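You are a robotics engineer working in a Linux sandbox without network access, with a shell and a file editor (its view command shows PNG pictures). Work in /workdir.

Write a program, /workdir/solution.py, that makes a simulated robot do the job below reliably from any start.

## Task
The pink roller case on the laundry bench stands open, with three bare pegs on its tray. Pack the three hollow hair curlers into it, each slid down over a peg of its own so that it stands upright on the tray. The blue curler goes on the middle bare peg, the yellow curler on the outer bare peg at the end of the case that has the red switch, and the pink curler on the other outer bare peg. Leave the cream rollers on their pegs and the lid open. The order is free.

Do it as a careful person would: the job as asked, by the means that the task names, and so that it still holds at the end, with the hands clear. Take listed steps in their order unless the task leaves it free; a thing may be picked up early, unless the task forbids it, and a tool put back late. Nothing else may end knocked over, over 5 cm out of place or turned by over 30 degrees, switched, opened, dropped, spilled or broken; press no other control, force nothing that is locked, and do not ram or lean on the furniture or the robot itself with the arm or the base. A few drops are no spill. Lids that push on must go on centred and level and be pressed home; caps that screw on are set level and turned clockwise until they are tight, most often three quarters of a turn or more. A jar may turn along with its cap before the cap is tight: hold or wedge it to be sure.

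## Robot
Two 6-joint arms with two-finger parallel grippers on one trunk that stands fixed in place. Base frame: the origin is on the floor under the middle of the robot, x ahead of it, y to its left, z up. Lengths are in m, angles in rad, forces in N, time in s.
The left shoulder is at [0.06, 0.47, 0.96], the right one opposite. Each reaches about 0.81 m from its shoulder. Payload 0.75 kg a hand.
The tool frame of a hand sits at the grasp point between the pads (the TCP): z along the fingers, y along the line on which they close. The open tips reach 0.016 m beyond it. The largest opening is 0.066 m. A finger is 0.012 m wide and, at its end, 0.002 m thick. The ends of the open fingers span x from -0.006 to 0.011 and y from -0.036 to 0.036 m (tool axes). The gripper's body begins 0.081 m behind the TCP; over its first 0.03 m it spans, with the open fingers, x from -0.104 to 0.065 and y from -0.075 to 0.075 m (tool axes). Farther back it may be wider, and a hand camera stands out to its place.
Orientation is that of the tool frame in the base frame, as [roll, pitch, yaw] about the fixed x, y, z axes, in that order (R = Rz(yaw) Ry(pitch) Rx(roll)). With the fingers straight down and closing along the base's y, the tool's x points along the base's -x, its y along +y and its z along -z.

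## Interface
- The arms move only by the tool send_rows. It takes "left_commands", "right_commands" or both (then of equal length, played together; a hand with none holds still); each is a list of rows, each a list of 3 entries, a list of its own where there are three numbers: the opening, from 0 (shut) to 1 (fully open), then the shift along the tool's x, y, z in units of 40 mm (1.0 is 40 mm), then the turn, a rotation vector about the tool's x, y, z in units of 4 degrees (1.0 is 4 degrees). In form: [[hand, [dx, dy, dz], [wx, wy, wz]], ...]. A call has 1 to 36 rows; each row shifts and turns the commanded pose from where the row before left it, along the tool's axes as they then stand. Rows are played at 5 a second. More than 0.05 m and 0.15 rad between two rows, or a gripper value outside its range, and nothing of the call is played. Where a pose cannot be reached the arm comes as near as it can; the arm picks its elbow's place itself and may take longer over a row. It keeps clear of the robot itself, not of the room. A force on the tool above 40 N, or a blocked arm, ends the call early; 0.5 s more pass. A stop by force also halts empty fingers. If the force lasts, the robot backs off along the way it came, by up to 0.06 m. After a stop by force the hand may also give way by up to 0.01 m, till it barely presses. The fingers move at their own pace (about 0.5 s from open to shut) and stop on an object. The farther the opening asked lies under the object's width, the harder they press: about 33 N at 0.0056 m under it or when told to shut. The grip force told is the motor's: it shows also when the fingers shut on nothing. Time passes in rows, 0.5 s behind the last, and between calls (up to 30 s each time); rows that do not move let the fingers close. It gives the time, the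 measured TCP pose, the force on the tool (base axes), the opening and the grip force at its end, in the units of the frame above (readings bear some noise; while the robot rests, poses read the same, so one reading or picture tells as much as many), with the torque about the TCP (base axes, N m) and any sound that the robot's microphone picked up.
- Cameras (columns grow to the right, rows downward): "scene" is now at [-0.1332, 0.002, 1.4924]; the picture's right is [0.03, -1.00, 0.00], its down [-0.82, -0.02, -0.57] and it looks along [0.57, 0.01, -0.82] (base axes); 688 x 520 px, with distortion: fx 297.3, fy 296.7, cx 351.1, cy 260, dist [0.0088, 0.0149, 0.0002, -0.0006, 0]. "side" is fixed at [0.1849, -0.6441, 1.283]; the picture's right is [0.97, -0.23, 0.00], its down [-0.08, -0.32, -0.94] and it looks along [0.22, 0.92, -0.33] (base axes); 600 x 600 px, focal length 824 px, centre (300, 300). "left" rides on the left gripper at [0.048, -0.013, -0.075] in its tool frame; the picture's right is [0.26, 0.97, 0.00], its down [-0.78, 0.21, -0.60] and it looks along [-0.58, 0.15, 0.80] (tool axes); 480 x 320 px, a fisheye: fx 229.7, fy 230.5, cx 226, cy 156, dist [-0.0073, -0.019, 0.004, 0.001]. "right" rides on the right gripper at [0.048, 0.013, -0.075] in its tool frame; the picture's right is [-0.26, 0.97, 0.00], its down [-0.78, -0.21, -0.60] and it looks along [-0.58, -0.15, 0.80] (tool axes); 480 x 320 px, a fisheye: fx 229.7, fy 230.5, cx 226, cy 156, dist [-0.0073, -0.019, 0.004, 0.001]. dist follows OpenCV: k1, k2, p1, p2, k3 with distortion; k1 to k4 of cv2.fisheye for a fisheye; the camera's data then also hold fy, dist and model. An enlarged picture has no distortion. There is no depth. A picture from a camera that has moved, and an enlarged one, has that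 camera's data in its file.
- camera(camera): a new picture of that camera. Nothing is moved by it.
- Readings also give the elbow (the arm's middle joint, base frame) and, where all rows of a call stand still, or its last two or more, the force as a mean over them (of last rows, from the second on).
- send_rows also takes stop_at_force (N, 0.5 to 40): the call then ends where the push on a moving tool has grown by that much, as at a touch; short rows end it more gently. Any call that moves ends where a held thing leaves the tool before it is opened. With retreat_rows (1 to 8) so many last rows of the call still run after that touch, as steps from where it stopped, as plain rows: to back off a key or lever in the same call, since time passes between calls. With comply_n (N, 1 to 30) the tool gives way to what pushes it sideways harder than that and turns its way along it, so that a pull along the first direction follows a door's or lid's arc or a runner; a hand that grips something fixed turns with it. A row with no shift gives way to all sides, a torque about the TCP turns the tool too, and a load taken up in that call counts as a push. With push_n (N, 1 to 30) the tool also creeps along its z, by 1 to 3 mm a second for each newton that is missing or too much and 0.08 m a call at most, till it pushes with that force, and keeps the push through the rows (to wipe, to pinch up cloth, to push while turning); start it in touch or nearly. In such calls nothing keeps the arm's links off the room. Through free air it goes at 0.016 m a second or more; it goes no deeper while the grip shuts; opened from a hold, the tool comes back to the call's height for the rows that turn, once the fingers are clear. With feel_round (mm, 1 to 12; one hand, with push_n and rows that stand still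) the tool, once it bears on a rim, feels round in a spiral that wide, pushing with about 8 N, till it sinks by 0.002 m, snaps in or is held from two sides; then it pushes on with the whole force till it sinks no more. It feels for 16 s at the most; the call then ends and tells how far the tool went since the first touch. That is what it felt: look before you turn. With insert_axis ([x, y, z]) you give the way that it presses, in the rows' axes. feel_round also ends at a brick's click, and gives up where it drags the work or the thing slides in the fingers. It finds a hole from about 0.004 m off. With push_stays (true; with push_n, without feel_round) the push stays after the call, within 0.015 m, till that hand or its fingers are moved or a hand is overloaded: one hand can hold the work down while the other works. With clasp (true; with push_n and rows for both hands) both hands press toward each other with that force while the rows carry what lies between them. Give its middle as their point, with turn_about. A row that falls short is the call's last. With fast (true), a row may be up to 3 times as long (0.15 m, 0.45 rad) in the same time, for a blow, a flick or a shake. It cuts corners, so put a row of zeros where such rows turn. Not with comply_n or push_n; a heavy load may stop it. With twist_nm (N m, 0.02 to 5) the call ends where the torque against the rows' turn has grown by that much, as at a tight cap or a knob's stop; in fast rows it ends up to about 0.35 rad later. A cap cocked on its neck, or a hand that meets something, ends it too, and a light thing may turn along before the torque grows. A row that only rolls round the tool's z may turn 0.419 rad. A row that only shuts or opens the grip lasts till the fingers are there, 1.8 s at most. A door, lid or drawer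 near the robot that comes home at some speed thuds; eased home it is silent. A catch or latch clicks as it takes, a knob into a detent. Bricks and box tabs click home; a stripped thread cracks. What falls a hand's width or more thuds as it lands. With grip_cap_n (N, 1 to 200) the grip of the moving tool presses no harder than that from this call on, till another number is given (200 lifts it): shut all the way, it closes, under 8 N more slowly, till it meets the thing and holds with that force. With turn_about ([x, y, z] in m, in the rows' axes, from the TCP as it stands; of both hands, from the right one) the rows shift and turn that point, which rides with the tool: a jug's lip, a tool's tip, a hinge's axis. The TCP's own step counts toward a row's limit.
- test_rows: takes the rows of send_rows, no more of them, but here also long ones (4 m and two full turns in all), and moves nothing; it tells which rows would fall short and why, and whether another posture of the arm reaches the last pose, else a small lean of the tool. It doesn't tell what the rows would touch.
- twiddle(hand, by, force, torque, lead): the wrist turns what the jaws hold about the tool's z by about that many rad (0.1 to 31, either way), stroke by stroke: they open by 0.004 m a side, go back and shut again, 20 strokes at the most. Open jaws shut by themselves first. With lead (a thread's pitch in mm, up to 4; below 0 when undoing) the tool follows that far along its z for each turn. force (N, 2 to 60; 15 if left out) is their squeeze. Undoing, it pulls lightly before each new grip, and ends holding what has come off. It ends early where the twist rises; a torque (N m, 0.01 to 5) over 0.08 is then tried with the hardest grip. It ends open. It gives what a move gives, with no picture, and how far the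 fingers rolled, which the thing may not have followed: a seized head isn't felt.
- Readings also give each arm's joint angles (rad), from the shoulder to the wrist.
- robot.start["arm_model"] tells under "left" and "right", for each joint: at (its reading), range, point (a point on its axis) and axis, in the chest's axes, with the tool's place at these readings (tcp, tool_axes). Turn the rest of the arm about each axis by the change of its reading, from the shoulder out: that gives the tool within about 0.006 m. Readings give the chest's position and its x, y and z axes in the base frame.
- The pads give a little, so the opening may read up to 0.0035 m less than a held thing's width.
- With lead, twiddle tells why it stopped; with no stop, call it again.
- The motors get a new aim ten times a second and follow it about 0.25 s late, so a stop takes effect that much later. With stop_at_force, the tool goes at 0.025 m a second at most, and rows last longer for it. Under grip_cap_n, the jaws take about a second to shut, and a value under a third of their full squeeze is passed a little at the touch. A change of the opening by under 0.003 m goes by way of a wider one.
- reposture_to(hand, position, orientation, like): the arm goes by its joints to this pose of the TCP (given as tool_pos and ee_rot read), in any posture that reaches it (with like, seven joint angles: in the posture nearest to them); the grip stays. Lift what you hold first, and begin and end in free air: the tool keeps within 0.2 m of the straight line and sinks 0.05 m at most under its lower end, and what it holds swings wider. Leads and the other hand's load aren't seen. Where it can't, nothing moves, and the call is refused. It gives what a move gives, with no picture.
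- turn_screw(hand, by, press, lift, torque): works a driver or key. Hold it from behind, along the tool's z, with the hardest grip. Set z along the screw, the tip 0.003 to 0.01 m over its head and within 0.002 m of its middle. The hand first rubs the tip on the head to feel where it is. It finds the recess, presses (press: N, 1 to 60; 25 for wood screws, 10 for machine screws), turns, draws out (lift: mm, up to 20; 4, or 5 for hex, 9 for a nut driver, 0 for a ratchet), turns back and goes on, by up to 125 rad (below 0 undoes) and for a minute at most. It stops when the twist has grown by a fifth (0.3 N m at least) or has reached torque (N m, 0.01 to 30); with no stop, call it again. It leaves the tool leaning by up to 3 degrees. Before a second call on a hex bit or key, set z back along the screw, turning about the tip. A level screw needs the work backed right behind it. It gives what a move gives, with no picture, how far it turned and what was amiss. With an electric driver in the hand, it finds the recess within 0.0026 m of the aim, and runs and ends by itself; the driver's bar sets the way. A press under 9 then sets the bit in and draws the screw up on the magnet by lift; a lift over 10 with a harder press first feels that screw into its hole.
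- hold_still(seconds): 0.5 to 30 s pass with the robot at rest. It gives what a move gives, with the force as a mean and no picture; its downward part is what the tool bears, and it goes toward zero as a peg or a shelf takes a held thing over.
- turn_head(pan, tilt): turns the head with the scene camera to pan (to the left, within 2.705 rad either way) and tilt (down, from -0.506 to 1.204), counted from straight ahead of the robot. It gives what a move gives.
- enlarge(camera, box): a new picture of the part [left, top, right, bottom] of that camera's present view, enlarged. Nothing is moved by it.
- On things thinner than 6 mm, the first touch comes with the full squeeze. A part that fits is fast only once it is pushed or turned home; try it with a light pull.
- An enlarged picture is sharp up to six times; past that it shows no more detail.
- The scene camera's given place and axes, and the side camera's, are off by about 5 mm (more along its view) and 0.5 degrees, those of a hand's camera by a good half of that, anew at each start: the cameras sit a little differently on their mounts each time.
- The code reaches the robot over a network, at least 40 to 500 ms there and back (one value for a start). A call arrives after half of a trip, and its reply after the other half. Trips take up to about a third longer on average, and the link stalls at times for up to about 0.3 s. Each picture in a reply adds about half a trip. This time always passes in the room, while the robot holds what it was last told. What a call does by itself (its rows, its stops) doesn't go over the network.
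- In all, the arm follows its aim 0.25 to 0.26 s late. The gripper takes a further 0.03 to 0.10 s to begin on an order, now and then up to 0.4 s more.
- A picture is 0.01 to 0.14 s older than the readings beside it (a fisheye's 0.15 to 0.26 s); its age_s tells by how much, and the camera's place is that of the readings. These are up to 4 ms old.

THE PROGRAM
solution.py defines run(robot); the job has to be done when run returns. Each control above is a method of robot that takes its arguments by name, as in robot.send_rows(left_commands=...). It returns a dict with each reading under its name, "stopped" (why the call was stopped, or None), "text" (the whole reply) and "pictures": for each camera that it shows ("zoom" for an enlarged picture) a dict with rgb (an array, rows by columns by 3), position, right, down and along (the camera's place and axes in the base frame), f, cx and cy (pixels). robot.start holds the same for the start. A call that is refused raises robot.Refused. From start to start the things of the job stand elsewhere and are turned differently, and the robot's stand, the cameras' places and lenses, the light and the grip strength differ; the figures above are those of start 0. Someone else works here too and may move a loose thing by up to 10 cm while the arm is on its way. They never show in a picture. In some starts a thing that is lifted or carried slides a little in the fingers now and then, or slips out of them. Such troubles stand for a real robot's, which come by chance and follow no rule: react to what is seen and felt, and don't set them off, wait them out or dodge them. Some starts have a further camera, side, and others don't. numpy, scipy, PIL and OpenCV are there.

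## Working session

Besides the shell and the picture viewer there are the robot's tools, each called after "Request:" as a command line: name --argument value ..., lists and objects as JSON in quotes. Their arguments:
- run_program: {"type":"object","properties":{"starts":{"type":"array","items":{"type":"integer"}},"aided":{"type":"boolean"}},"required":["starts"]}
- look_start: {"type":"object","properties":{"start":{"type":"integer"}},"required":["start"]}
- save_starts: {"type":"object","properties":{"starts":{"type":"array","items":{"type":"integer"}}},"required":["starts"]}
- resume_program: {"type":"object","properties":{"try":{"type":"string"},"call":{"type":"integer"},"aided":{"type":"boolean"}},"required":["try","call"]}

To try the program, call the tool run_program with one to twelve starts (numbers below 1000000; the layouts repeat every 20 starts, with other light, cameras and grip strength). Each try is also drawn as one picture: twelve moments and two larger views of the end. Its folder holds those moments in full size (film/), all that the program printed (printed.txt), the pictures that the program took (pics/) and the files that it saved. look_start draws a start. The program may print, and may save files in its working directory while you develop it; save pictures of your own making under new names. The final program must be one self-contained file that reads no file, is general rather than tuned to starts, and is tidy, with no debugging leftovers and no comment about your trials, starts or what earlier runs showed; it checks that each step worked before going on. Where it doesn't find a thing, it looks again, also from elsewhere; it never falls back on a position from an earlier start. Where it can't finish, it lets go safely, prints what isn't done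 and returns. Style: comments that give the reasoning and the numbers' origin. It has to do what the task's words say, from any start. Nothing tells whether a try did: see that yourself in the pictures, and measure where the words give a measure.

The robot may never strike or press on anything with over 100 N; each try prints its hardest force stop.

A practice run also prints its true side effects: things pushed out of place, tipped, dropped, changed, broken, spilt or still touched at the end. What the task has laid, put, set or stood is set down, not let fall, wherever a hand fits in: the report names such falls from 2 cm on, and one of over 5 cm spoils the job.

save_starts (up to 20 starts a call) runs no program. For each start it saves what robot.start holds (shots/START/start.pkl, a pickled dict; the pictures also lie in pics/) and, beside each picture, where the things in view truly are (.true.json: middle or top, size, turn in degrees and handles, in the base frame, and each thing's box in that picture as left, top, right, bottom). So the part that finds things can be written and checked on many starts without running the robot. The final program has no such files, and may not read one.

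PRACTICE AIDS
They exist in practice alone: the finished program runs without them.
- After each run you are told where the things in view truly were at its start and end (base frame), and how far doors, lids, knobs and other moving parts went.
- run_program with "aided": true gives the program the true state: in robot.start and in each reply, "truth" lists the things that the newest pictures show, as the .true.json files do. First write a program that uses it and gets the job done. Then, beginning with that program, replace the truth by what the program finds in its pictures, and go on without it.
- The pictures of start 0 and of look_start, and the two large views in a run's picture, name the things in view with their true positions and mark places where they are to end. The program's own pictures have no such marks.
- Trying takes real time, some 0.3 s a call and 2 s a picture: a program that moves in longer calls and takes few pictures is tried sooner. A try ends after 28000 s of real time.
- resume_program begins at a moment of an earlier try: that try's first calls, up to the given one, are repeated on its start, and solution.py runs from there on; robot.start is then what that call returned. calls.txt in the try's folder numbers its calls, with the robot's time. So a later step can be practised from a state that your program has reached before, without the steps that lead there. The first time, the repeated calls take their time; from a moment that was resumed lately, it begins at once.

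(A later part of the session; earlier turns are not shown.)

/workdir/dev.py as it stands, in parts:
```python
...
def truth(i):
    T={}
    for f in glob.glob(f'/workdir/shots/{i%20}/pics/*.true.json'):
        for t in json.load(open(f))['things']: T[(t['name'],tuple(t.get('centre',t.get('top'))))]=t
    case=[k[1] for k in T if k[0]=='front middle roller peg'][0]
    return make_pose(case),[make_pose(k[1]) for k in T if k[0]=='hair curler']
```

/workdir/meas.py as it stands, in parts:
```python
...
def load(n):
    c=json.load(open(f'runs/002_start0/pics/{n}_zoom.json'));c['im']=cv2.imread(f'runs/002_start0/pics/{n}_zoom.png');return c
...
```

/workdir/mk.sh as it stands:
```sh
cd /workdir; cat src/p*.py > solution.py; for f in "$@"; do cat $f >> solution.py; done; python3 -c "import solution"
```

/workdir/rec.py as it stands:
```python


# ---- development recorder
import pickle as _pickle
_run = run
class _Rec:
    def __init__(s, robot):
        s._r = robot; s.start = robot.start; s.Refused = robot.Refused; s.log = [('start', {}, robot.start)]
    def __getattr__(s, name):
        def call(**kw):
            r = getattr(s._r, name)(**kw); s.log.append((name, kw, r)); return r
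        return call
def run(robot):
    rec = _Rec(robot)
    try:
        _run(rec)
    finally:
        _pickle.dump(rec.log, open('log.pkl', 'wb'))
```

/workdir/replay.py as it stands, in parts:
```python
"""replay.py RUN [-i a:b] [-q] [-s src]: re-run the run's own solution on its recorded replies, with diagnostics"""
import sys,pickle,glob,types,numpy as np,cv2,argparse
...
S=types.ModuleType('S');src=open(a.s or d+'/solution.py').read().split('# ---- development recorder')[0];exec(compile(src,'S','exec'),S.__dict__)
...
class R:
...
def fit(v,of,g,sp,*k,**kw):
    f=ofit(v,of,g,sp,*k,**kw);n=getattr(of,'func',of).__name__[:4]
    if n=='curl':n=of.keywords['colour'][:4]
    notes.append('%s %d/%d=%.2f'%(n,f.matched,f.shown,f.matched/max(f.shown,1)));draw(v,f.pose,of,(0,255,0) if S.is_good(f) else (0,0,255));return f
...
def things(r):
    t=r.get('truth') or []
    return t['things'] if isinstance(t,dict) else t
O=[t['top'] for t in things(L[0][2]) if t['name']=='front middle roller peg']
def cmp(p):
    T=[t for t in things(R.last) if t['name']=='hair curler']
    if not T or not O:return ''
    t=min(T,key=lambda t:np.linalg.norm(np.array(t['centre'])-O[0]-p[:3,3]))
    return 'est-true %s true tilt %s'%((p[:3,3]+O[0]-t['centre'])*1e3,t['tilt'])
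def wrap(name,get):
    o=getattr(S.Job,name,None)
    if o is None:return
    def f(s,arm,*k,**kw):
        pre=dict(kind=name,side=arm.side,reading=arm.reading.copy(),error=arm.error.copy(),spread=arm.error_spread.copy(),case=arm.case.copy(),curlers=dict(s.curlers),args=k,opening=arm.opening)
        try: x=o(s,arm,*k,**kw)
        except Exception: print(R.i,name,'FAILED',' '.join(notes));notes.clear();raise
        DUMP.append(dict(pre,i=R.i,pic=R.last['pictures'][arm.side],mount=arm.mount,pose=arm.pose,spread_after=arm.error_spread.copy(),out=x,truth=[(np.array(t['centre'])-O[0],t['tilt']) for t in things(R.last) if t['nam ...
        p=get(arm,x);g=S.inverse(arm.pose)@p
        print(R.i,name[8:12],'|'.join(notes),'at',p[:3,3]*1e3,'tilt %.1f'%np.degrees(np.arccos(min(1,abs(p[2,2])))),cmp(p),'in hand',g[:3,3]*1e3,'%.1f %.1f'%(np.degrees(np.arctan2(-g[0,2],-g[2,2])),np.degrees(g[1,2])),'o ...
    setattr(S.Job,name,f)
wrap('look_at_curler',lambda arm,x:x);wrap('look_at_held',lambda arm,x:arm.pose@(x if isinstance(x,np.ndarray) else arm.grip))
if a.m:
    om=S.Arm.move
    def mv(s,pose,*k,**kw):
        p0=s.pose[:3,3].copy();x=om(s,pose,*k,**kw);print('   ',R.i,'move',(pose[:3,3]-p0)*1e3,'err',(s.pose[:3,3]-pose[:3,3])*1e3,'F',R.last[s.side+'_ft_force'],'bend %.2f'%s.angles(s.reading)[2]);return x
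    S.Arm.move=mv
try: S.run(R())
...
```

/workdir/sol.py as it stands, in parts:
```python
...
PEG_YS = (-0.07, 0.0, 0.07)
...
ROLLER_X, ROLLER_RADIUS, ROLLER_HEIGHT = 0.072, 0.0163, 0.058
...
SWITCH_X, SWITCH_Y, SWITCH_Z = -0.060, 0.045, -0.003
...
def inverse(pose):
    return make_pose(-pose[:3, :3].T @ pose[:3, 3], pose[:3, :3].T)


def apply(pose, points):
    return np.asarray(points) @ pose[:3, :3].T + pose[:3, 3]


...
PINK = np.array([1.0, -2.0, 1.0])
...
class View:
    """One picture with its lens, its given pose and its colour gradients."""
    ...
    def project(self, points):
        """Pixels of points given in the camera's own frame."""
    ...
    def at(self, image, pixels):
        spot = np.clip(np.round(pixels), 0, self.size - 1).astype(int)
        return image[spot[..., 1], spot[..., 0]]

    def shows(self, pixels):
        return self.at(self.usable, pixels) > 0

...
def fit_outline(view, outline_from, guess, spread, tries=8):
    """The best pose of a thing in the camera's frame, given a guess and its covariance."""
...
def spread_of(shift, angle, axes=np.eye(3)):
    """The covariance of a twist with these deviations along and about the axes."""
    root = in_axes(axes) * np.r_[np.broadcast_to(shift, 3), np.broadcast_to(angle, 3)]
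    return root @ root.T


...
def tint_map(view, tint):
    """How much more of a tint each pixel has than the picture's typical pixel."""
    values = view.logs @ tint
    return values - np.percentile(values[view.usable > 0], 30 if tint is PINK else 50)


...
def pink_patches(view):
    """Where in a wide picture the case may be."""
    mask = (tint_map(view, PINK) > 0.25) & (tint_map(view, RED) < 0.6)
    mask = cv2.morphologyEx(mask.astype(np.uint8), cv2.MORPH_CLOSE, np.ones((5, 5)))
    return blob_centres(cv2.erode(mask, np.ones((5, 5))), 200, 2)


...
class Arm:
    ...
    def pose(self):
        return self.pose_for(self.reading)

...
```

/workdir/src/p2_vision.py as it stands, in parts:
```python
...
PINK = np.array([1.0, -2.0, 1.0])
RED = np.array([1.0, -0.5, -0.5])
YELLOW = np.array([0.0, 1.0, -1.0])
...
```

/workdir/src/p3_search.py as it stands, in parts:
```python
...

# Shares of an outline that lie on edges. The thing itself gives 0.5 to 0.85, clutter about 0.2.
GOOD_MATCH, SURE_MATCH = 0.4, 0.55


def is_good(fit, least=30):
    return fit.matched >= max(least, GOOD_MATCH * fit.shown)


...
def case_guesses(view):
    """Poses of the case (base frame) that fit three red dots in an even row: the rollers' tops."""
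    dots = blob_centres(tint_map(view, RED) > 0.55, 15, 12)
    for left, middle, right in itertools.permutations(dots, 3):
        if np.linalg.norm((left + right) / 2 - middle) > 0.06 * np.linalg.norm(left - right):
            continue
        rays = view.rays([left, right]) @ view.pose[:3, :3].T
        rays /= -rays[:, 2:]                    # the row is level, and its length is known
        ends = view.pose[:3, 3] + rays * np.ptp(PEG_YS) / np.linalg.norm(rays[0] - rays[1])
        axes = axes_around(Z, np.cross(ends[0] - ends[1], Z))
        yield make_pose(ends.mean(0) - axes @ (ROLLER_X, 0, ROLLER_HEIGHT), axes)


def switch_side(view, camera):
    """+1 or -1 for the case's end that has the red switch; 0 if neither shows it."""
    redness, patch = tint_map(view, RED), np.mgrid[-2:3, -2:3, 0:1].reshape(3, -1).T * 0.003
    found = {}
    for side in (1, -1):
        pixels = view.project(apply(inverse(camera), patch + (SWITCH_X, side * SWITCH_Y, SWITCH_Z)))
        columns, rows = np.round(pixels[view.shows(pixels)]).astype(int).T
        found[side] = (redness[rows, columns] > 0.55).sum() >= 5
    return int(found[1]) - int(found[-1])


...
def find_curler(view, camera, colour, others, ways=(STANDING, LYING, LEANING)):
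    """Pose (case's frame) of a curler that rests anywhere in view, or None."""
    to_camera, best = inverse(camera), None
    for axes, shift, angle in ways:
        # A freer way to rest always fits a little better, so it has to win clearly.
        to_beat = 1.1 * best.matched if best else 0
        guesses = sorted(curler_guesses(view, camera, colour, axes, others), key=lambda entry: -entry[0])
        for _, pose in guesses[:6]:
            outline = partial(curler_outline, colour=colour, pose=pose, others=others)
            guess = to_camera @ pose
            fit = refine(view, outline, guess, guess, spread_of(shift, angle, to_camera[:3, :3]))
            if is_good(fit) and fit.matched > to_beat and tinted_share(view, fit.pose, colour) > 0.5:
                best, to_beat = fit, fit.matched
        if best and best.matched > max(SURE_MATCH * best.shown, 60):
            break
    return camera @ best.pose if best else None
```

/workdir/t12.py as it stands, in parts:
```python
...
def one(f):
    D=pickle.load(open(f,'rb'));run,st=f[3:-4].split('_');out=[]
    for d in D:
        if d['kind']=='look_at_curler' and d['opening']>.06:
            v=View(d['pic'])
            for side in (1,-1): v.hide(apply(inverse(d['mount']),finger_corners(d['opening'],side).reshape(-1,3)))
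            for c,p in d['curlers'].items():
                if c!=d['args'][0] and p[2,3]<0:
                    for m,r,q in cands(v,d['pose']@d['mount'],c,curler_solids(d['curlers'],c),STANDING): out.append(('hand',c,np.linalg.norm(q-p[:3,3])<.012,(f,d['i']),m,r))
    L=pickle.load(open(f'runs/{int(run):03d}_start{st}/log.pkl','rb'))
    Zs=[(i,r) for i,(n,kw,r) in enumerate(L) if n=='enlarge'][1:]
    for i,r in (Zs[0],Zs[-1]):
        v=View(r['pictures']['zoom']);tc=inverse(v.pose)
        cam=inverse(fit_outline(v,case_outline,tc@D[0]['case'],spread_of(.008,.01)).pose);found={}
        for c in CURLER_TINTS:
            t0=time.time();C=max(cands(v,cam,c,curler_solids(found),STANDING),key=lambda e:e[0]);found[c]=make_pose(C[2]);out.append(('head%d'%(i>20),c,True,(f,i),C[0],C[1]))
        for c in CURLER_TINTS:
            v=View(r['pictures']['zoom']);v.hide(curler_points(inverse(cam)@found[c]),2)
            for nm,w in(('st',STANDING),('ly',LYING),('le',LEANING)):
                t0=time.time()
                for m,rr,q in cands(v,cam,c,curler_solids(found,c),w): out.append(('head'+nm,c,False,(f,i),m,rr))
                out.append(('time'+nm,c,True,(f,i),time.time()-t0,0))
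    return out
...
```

```bash
cd /workdir; cat > t14.py <<'E'
from dev import *
np.set_printoptions(formatter={'float':lambda v:'%5.2f'%v})
for d in sorted(glob.glob('runs/00[456]*')):
    L=pickle.load(open(d+'/log.pkl','rb'))
    r=[r for n,kw,r in L if n=='enlarge'][-4]
    v=View(r['pictures']['zoom']);case,C=truth(int(d.split('start')[1]));tc=inverse(v.pose)
    f=fit_outline(v,case_outline,tc@case,spread_of(.012,.02),tries=20)
    pts=[(ROLLER_X,y,ROLLER_HEIGHT) for y in PEG_YS]+[(ROLLER_X,.011,ROLLER_HEIGHT),(SWITCH_X,-SWITCH_Y,SWITCH_Z),(-.02,0,0),(-.1,.14,-.04)]+[c[:3,3]-case[:3,3]+(-.016,0,0) for c in C]
    px=v.project(apply(f.pose,pts))
    print(d[5:].ljust(12),'RG',v.at(tint_map(v,np.array([1.,-1,0])),px),'PINK',v.at(tint_map(v,PINK),px)[3:])
E
python3 t14.py; sed -i "s/if n=='enlarge'\]\[1:\]/if n=='enlarge'][-4:]/" t12.py; (OMP_NUM_THREADS=1 OPENBLAS_NUM_THREADS=1 python3 t12.py 3 > v/t12.txt 2>&1 &)
```

```text
004_start0   RG [ 0.80  0.84  0.93  0.23  0.87  0.16  0.00  0.24 -0.33  0.01] PINK [ 0.61  1.17  0.50 -0.01  0.47  0.13 -0.47]
005_start1   RG [ 0.81  0.87  0.95  0.21  0.89  0.16  0.01  0.21 -0.32 -0.02] PINK [ 0.55  1.20  0.49 -0.02  0.51  0.12 -0.46]
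005_start2   RG [ 0.79  0.85  0.93  0.21  0.88  0.16  0.01  0.23 -0.34  0.02] PINK [ 0.57  1.18  0.50 -0.01  0.43  0.09 -0.55]
005_start3   RG [ 0.81  0.82  0.92  0.24  0.87  0.16  0.01  0.25 -0.25  0.01] PINK [ 0.60  1.17  0.49  0.00  0.42 -0.01 -0.47]
005_start4   RG [ 0.76  0.82  0.90  0.23  0.88  0.15  0.01  0.24 -0.33  0.01] PINK [ 0.60  1.18  0.49 -0.00  0.42  0.10 -0.49]
005_start5   RG [ 0.87  0.85  0.96  0.21  0.92  0.17  0.01  0.24 -0.35  0.02] PINK [ 0.57  1.20  0.51  0.01  0.43  0.09 -0.47]
005_start9   RG [ 0.78  0.84  0.91  0.22  0.83  0.16  0.01  0.24 -0.35  0.02] PINK [ 0.59  1.12  0.50 -0.01  0.48  0.14 -0.46]
006_start10  RG [ 0.79  0.82  0.92  0.23  0.87  0.17  0.01  0.22 -0.10 -0.00] PINK [ 0.61  1.15  0.52 -0.01  0.46 -0.24 -0.48]
006_start11  RG [ 0.86  0.88  0.94  0.24  0.93  0.16  0.01  0.24 -0.32  0.01] PINK [ 0.61  1.23  0.51 -0.01  0.44  0.12 -0.49]
006_start12  RG [ 0.87  0.89  0.92  0.24  0.90  0.18  0.02  0.23 -0.34  0.02] PINK [ 0.63  1.15  0.52 -0.02  0.48  0.15 -0.46]
006_start13  RG [ 0.79  0.81  0.93  0.21  0.86  0.16  0.01  0.26 -0.28  0.01] PINK [ 0.57  1.16  0.50 -0.00  0.47  0.07 -0.48]
006_start14  RG [ 0.73  0.80  0.90  0.22  0.87  0.17  0.01  0.27 -0.33  0.03] PINK [ 0.58  1.15  0.51  0.00  0.44  0.15 -0.47]
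006_start15  RG [ 0.79  0.83  0.90  0.22  0.88  0.16  0.02  0.24 -0.37  0.01] PINK [ 0.59  1.17  0.49 -0.00  0.44  0.10 -0.47]
006_start16  RG [ 0.75  0.81  0.91  0.22  0.85  0.16  0.01  0.27 -0.36 -0.01] PINK [ 0.59  1.13  0.49 -0.02  0.46  0.11 -0.49]
006_start17  RG [ 0.79  0.83  0.91  0.20  0.84  0.16  0.00  0.22 -0.33  0.02] PINK [ 0.56  1.12  0.50  0.00  0.46  0.15 -0.48]
006_start18  RG [ 0.84  0.88  0.93  0.25  0.93  0.16  0.02  0.25 -0.31  0.01] PINK [ 0.62  1.21  0.49  0.01  0.44  0.11 -0.48]
006_start6   RG [ 0.79  0.84  0.93  0.23  0.89  0.16  0.00  0.25  0.01  0.04] PINK [ 0.59  1.19  0.51 -0.03  0.44 -0.64 -0.52]
006_start7   RG [ 0.76  0.80  0.86  0.20  0.84  0.16  0.00  0.26 -0.34  0.03] PINK [ 0.55  1.10  0.51 -0.01  0.44  0.16 -0.53]
006_start8   RG [ 0.86  0.89  0.95  0.24  0.92  0.17  0.02  0.27 -0.34  0.01] PINK [ 0.60  1.21  0.52 -0.00  0.45  0.14 -0.54]
```

```bash
cd /workdir; python3 - <<'E'
import re
p='src/p2_vision.py';s=open(p).read()
s=s.replace("RED = np.array([1.0, -0.5, -0.5])","RED = np.array([1.0, -1.0, 0.0])");open(p,'w').write(s)
E
cat > t14.py <<'E'
from dev import *
np.set_printoptions(formatter={'float':lambda v:'%5.2f'%v})
for d in sorted(glob.glob('runs/00[456]*')):
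    L=pickle.load(open(d+'/log.pkl','rb'))
    r=[r for n,kw,r in L if n=='camera'][0]
    v=View(r['pictures']['scene']);case,C=truth(int(d.split('start')[1]));tc=inverse(v.pose)
    pts=[(-.025,.035,0),(.03,.035,0),(.106,.035,.05)]
    px=v.project(apply(tc@case,pts))
    print(d[5:].ljust(12),'RG',v.at(tint_map(v,RED),px),'PINK',v.at(tint_map(v,PINK),px),[p-v.project(apply(tc@case,(.03,0,0))) for p in pink_patches(v)])
E
python3 t14.py; sleep 240; cat v/t12.txt
```

```text
004_start0   RG [ 0.30  0.32  0.36] PINK [ 0.44  0.46  0.47] [array([ 1.93, -2.33]), array([-171.16, -12.57])]
005_start1   RG [ 0.30  0.31  0.32] PINK [ 0.45  0.46  0.42] [array([ 0.44, -1.66]), array([-180.40, -12.50])]
005_start2   RG [ 0.31  0.35  0.37] PINK [ 0.46  0.43  0.47] [array([ 1.53,  2.44]), array([-170.41,  9.27])]
005_start3   RG [ 0.30  0.32  0.37] PINK [ 0.46  0.48  0.47] [array([-1.30, -1.02]), array([-215.70, 19.78])]
005_start4   RG [ 0.28  0.28  0.32] PINK [ 0.45  0.45  0.43] [array([ 2.39,  1.58]), array([-174.54, -265.86])]
005_start5   RG [ 0.29  0.31  0.33] PINK [ 0.44  0.47  0.40] [array([ 0.48, -1.64]), array([-190.46, -21.57])]
005_start9   RG [ 0.29  0.31  0.34] PINK [ 0.46  0.46  0.46] [array([ 0.42, -0.99]), array([-32.80, -128.82])]
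006_start10  RG [ 0.30  0.35  0.37] PINK [ 0.44  0.45  0.47] [array([ 3.21,  2.19]), array([-152.94, -30.80])]
006_start11  RG [ 0.32  0.31  0.34] PINK [ 0.46  0.42  0.44] [array([ 3.19,  2.31]), array([-179.01, -22.80])]
006_start12  RG [ 0.30  0.33  0.33] PINK [ 0.42  0.49  0.46] [array([ 0.50, -0.78])]
006_start13  RG [ 0.29  0.30  0.38] PINK [ 0.45  0.46  0.47] [array([-0.72, -2.99]), array([-171.80, -33.09])]
006_start14  RG [ 0.28  0.29  0.33] PINK [ 0.42  0.44  0.44] [array([ 4.06,  1.63]), array([-134.00, -40.02])]
006_start15  RG [ 0.31  0.31  0.35] PINK [ 0.45  0.43  0.47] [array([ 1.40,  1.52]), array([-147.86, -6.43])]
006_start16  RG [ 0.28  0.30  0.32] PINK [ 0.45  0.47  0.43] [array([ 1.79, -0.41]), array([-162.35, -34.06])]
006_start17  RG [ 0.29  0.32  0.34] PINK [ 0.44  0.47  0.44] [array([ 4.12, -2.24]), array([-155.01, -26.69])]
006_start18  RG [ 0.30  0.32  0.36] PINK [ 0.45  0.46  0.47] [array([-0.47, -0.89]), array([-152.82, -16.11])]
006_start6   RG [ 0.33  0.32  0.35] PINK [ 0.46  0.48  0.42] [array([ 1.56, -6.19]), array([-203.43, -23.68])]
006_start7   RG [ 0.28  0.31  0.35] PINK [ 0.42  0.45  0.46] [array([ 0.79, -0.23]), array([-225.60, 10.21])]
006_start8   RG [ 0.31  0.31  0.37] PINK [ 0.47  0.46  0.45] [array([-1.51, -2.51]), array([-204.95, -4.64])]
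('hand', 'blue', False) 6 matched [18.01 23.27 31.97 35.90 38.05] ratio [0.12 0.16 0.27 0.57 0.60]
('hand', 'blue', True) 6 matched [93.00 94.45 98.77 106.87 107.98] ratio [0.60 0.65 0.77 0.82 0.83]
('hand', 'pink', False) 20 matched [25.46 26.70 36.47 49.42 54.58] ratio [0.19 0.23 0.41 0.58 0.79]
('hand', 'pink', True) 10 matched [41.03 44.10 73.71 100.46 107.37] ratio [0.40 0.51 0.76 0.81 0.82]
('hand', 'yellow', False) 10 matched [17.47 17.47 25.17 37.67 39.67] ratio [0.13 0.13 0.20 0.30 0.31]
('hand', 'yellow', True) 8 matched [67.55 68.66 82.61 94.86 95.67] ratio [0.52 0.58 0.67 0.77 0.79]
('head0', 'blue', True) 6 matched [111.39 111.61 123.39 136.60 142.68] ratio [0.72 0.72 0.80 0.89 0.93]
('head0', 'pink', True) 6 matched [103.51 107.12 114.77 119.09 120.55] ratio [0.67 0.72 0.78 0.80 0.81]
('head0', 'yellow', True) 6 matched [112.89 113.13 114.57 119.37 123.07] ratio [0.73 0.73 0.74 0.78 0.80]
('head1', 'blue', True) 6 matched [120.07 121.43 123.01 123.27 123.41] ratio [0.78 0.79 0.80 0.80 0.80]
('head1', 'pink', True) 6 matched [84.55 86.45 91.60 94.24 94.77] ratio [0.71 0.72 0.76 0.79 0.79]
('head1', 'yellow', True) 6 matched [108.96 111.32 119.77 124.21 126.97] ratio [0.71 0.72 0.78 0.81 0.82]
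('headle', 'blue', False) 12 matched [49.19 49.40 50.91 53.36 53.69] ratio [0.32 0.32 0.33 0.35 0.35]
('headle', 'pink', False) 12 matched [48.03 50.84 54.51 58.07 64.01] ratio [0.38 0.40 0.45 0.51 0.53]
('headly', 'blue', False) 12 matched [42.64 43.57 45.29 51.35 54.16] ratio [0.28 0.28 0.29 0.33 0.35]
('headly', 'pink', False) 12 matched [46.27 48.39 53.28 54.21 65.32] ratio [0.31 0.33 0.35 0.46 0.49]
('headst', 'blue', False) 12 matched [39.36 39.44 41.03 43.22 43.39] ratio [0.26 0.26 0.27 0.28 0.28]
('headst', 'pink', False) 12 matched [41.12 41.80 45.03 46.39 53.20] ratio [0.32 0.34 0.54 0.56 0.57]
('timele', 'blue', True) 12 matched [6.00 6.59 7.42 9.78 10.39] ratio [0.00 0.00 0.00 0.00 0.00]
('timele', 'pink', True) 12 matched [11.37 11.79 12.62 13.40 14.02] ratio [0.00 0.00 0.00 0.00 0.00]
('timele', 'yellow', True) 12 matched [1.57 1.58 1.73 2.10 2.82] ratio [0.00 0.00 0.00 0.00 0.00]
('timely', 'blue', True) 12 matched [1.60 1.94 2.10 2.59 2.71] ratio [0.00 0.00 0.00 0.00 0.00]
('timely', 'pink', True) 12 matched [2.99 3.02 3.41 4.58 4.90] ratio [0.00 0.00 0.00 0.00 0.00]
('timely', 'yellow', True) 12 matched [0.54 0.54 0.56 0.60 0.63] ratio [0.00 0.00 0.00 0.00 0.00]
('timest', 'blue', True) 12 matched [0.27 0.28 0.31 0.39 0.63] ratio [0.00 0.00 0.00 0.00 0.00]
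('timest', 'pink', True) 12 matched [0.35 0.37 0.41 0.70 0.95] ratio [0.00 0.00 0.00 0.00 0.00]
('timest', 'yellow', True) 12 matched [0.17 0.17 0.18 0.20 0.23] ratio [0.00 0.00 0.00 0.00 0.00]
```

```bash
cd /workdir; python3 - <<'E'
def sub(p,a,b,n=1):
    s=open(p).read();assert s.count(a)>=1,(p,a);open(p,'w').write(s.replace(a,b))
p='src/p3_search.py'
sub(p,"tint_map(view, RED) > 0.55, 15, 12","tint_map(view, RED) > TRULY_RED, 15, 12")
sub(p,"""        columns, rows = np.round(pixels[view.shows(pixels)]).astype(int).T
        found[side] = (redness[rows, columns] > 0.55).sum() >= 5""","""        found[side] = (view.at(redness, pixels[view.shows(pixels)]) > TRULY_RED).sum() >= 5""")
sub(p,"""# Shares of an outline that lie on edges. The thing itself gives 0.5 to 0.85, clutter about 0.2.
GOOD_MATCH, SURE_MATCH = 0.4, 0.55
""","""GOOD_SHARE = 0.4        # of an outline on edges: the thing itself gives 0.5 to 0.9, clutter about 0.2
CHANCE_MATCH = 66       # points of a curler's outline, of about 150, that clutter somewhere can match
TRULY_RED = 0.5         # the rollers' dots and the switch have 0.7 to 1.0 of this tint, pink has 0.25
""")
sub(p,"GOOD_MATCH","GOOD_SHARE")
sub(p,"if is_good(fit) and fit.matched > to_beat","if is_good(fit, CHANCE_MATCH) and fit.matched > to_beat")
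sub(p,"best.matched > max(SURE_MATCH * best.shown, 60)","best.matched > 0.6 * best.shown")
sub(p,"def is_good(fit, least=30):","def is_good(fit, least):")
p='replay.py'
s=open(p).read()
a=s.index('def wrap(');b=s.index('if a.m:')
s=s[:a]+'''def wrap(name,get):
    o=getattr(S.Transfer,name)
    def f(s):
        arm=s.arm
        pre=dict(kind=name,side=arm.side,reading=arm.reading.copy(),error=arm.error.copy(),spread=arm.error_spread.copy(),case=arm.case.copy(),curlers=dict(s.scene.curlers),args=(s.colour,s.origin,s.grip),opening=arm.opening)
        try: x=o(s)
        except Exception: print(R.i,name,'FAILED',' '.join(notes));notes.clear();raise
        DUMP.append(dict(pre,i=R.i,pic=R.last['pictures'][arm.side],mount=arm.mount,pose=arm.pose,spread_after=arm.error_spread.copy(),out=get(s),truth=[(np.array(t['centre'])-O[0],t['tilt']) for t in things(R.last) if t['name']=='hair curler'] if O else []))
        p=get(s);g=S.inverse(arm.pose)@p
        print(R.i,name[8:12],'|'.join(notes),'at',p[:3,3]*1e3,'tilt %.1f'%np.degrees(np.arccos(min(1,abs(p[2,2])))),cmp(p),'in hand',g[:3,3]*1e3,'%.1f %.1f'%(np.degrees(np.arctan2(-g[0,2],-g[2,2])),np.degrees(g[1,2])),'op',arm.opening);notes.clear();return x
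    setattr(S.Transfer,name,f)
wrap('look_at_origin',lambda s:s.origin);wrap('look_at_held',lambda s:s.arm.pose@s.grip)
oc=S.choose_transfer
def ch(*k):
    import time;t0=time.process_time();p=oc(*k);print(R.i,'PLAN',p and (p.colour,p.arm.side,p.slant,round(p.cost,1),p.spot*1e3),'%.1fs'%(time.process_time()-t0));return p
S.choose_transfer=ch
'''+s[b:]
s=s.replace("    if n=='curl'","    if n=='land':n='case'\n    if n=='curl'")
open(p,'w').write(s)
E
sh mk.sh rec.py && echo ok
```

```text
ok
```

Request:
run_program --starts '[20,39]' --aided true

```text
start 20: the program ran to its end; ended at 170 s after 76 calls; force stops 0; side effects: none; picture: runs/007_start20/film.png
truly, at the start (base frame, m): hair curler middle [0.357, 0.02, 0.891], turned 177.0 degrees; front left roller peg top [0.474, 0.16, 0.9], turned -90.0 degrees; hair curler middle [0.406, -0.075, 0.891], turned -163.0 degrees; front middle roller peg top [0.474, 0.09, 0.9], turned -90.0 degrees; hair curler middle [0.355, -0.025, 0.891], turned -174.0 degrees; front right roller peg top [0.474, 0.02, 0.9], turned -90.0 degrees; ultrasonic cleaning tablet middle [0.332, 0.185, 0.864], turned 180.0 degrees; ultrasonic cleaning tablet middle [0.34, 0.225, 0.864], turned 180.0 degrees; roller set switch middle [0.414, 0.045, 0.894], turned to -0.0 degrees (shut 0.0, open 20.0); ultrasonic cleaning tablet middle [0.328, 0.27, 0.864], turned 180.0 degrees; heated roller middle [0.546, 0.16, 0.929], turned -90.0 degrees; heated roller set middle [0.494, 0.09, 0.917], turned -90.0 degrees; heated roller middle [0.546, 0.09, 0.929], turned -90.0 degrees; heated roller middle [0.546, 0.02, 0.929], turned -90.0 degrees; ultrasonic cleaner start button middle [0.51, 0.344, 0.923], slid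 to -0.0 (shut 0.0, open 0.003); roller set lid middle [0.618, 0.09, 1.077], turned to 115.0 degrees (shut 0.0, open 115.0)
truly, at the end (base frame, m): hair curler middle [0.476, 0.16, 0.931], turned -163.0 degrees; front left roller peg top [0.474, 0.16, 0.9], turned -90.0 degrees; hair curler middle [0.475, 0.091, 0.931], turned -126.0 degrees; front middle roller peg top [0.474, 0.09, 0.9], turned -90.0 degrees; hair curler middle [0.474, 0.02, 0.931], turned -164.0 degrees; front right roller peg top [0.474, 0.02, 0.9], turned -90.0 degrees; ultrasonic cleaner lid middle [0.45, 0.428, 0.97], turned to -0.0 degrees (shut 0.0, open 105.0); ultrasonic cleaner middle [0.45, 0.415, 0.912], turned 0.0 degrees; ultrasonic cleaner start button middle [0.51, 0.344, 0.923], slid to -0.0 (shut 0.0, open 0.003); ultrasonic cleaning tablet middle [0.328, 0.27, 0.864], turned 180.0 degrees; ultrasonic cleaning tablet middle [0.34, 0.225, 0.864], turned 180.0 degrees; ultrasonic cleaning tablet middle [0.332, 0.185, 0.864], turned 180.0 degrees; ultrasonic cleaner plug middle [0.41, 0.687, 1.0], turned 0.0 degrees; heated roller middle [0.546, 0.16, 0.929], turned -90.0 degrees; ultrasonic cleaner cord middle [0.418, 0.615, 0.885]; heated roller middle [0.546, 0.09, 0.929], turned -90.0 degrees
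truly, parts that move: roller set switch turns from 0 (shut) to 20 (open) degrees: -0 at the start, -0 to -0 on the way, -0 at the end; ultrasonic cleaner start button slides from 0 (shut) to 3 (open) mm: -0 at the start, -0 to -0 on the way, -0 at the end; roller set lid turns from 0 (shut) to 115 (open) degrees: 115 at the start, 115 to 115 on the way, 115 at the end; ultrasonic cleaner lid turns from 0 (shut) to 105 (open) degrees: -0 at the start, -0 to -0 on the way, -0 at the end; peg drawer slides from 0 (shut) to 320 (open) mm: 0 at the start, 0 to 0 on the way, 0 at the end
The blue curler stands on its peg.
The yellow curler stands on its peg.
The pink curler stands on its peg.

start 39: the program ran to its end; ended at 163 s after 76 calls; force stops 0; side effects: none; picture: runs/007_start39/film.png
truly, at the start (base frame, m): hair curler middle [0.348, 0.007, 0.891], turned 55.0 degrees; front left roller peg top [0.474, 0.11, 0.9], turned -90.0 degrees; hair curler middle [0.413, -0.117, 0.891], turned 170.0 degrees; front middle roller peg top [0.474, 0.04, 0.9], turned -90.0 degrees; hair curler middle [0.353, -0.088, 0.891], turned 177.0 degrees; front right roller peg top [0.474, -0.03, 0.9], turned -90.0 degrees; ultrasonic cleaning tablet middle [0.332, 0.135, 0.864], turned 180.0 degrees; ultrasonic cleaning tablet middle [0.34, 0.175, 0.864], turned 180.0 degrees; ultrasonic cleaning tablet middle [0.328, 0.22, 0.864], turned 180.0 degrees; roller set switch middle [0.414, -0.005, 0.894], turned to -0.0 degrees (shut 0.0, open 20.0); heated roller middle [0.546, 0.11, 0.929], turned -90.0 degrees; heated roller set middle [0.494, 0.04, 0.917], turned -90.0 degrees; heated roller middle [0.546, 0.04, 0.929], turned -90.0 degrees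; heated roller middle [0.546, -0.03, 0.929], turned -90.0 degrees; ultrasonic cleaner start button middle [0.51, 0.294, 0.923], slid to -0.0 (shut 0.0, open 0.003); ultrasonic cleaner lid middle [0.45, 0.378, 0.97], turned to -0.0 degrees (shut 0.0, open 105.0)
truly, at the end (base frame, m): hair curler middle [0.475, 0.108, 0.931], turned 56.0 degrees; front left roller peg top [0.474, 0.11, 0.9], turned -90.0 degrees; hair curler middle [0.475, 0.041, 0.931], turned 111.0 degrees; front middle roller peg top [0.474, 0.04, 0.9], turned -90.0 degrees; hair curler middle [0.477, -0.029, 0.931], turned 166.0 degrees; front right roller peg top [0.474, -0.03, 0.9], turned -90.0 degrees; ultrasonic cleaner lid middle [0.45, 0.378, 0.97], turned to -0.0 degrees (shut 0.0, open 105.0); ultrasonic cleaner middle [0.45, 0.365, 0.912], turned 0.0 degrees; ultrasonic cleaner start button middle [0.51, 0.294, 0.923], slid to -0.0 (shut 0.0, open 0.003); ultrasonic cleaning tablet middle [0.328, 0.22, 0.864], turned 180.0 degrees; ultrasonic cleaner plug middle [0.41, 0.637, 1.0], turned 0.0 degrees; ultrasonic cleaning tablet middle [0.34, 0.175, 0.864], turned 180.0 degrees; ultrasonic cleaner cord middle [0.418, 0.565, 0.885]; ultrasonic cleaning tablet middle [0.332, 0.135, 0.864], turned 180.0 degrees; heated roller middle [0.546, 0.11, 0.929], turned -90.0 degrees; lens cloth middle [0.587, 0.581, 0.863], its own corners [[0.647, 0.624, 0.864], [0.548, 0.637, 0.864], [0.528, 0.54, 0.864], [0.627, 0.527, 0.863]], 100% lying open
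truly, parts that move: roller set switch turns from 0 (shut) to 20 (open) degrees: -0 at the start, -0 to -0 on the way, -0 at the end; ultrasonic cleaner start button slides from 0 (shut) to 3 (open) mm: -0 at the start, -0 to -0 on the way, -0 at the end; ultrasonic cleaner lid turns from 0 (shut) to 105 (open) degrees: -0 at the start, -0 to -0 on the way, -0 at the end; roller set lid turns from 0 (shut) to 115 (open) degrees: 115 at the start, 115 to 115 on the way, 115 at the end; peg drawer slides from 0 (shut) to 320 (open) mm: 0 at the start, 0 to 0 on the way, 0 at the end
The blue curler stands on its peg.
The yellow curler stands on its peg.
The pink curler stands on its peg.
```

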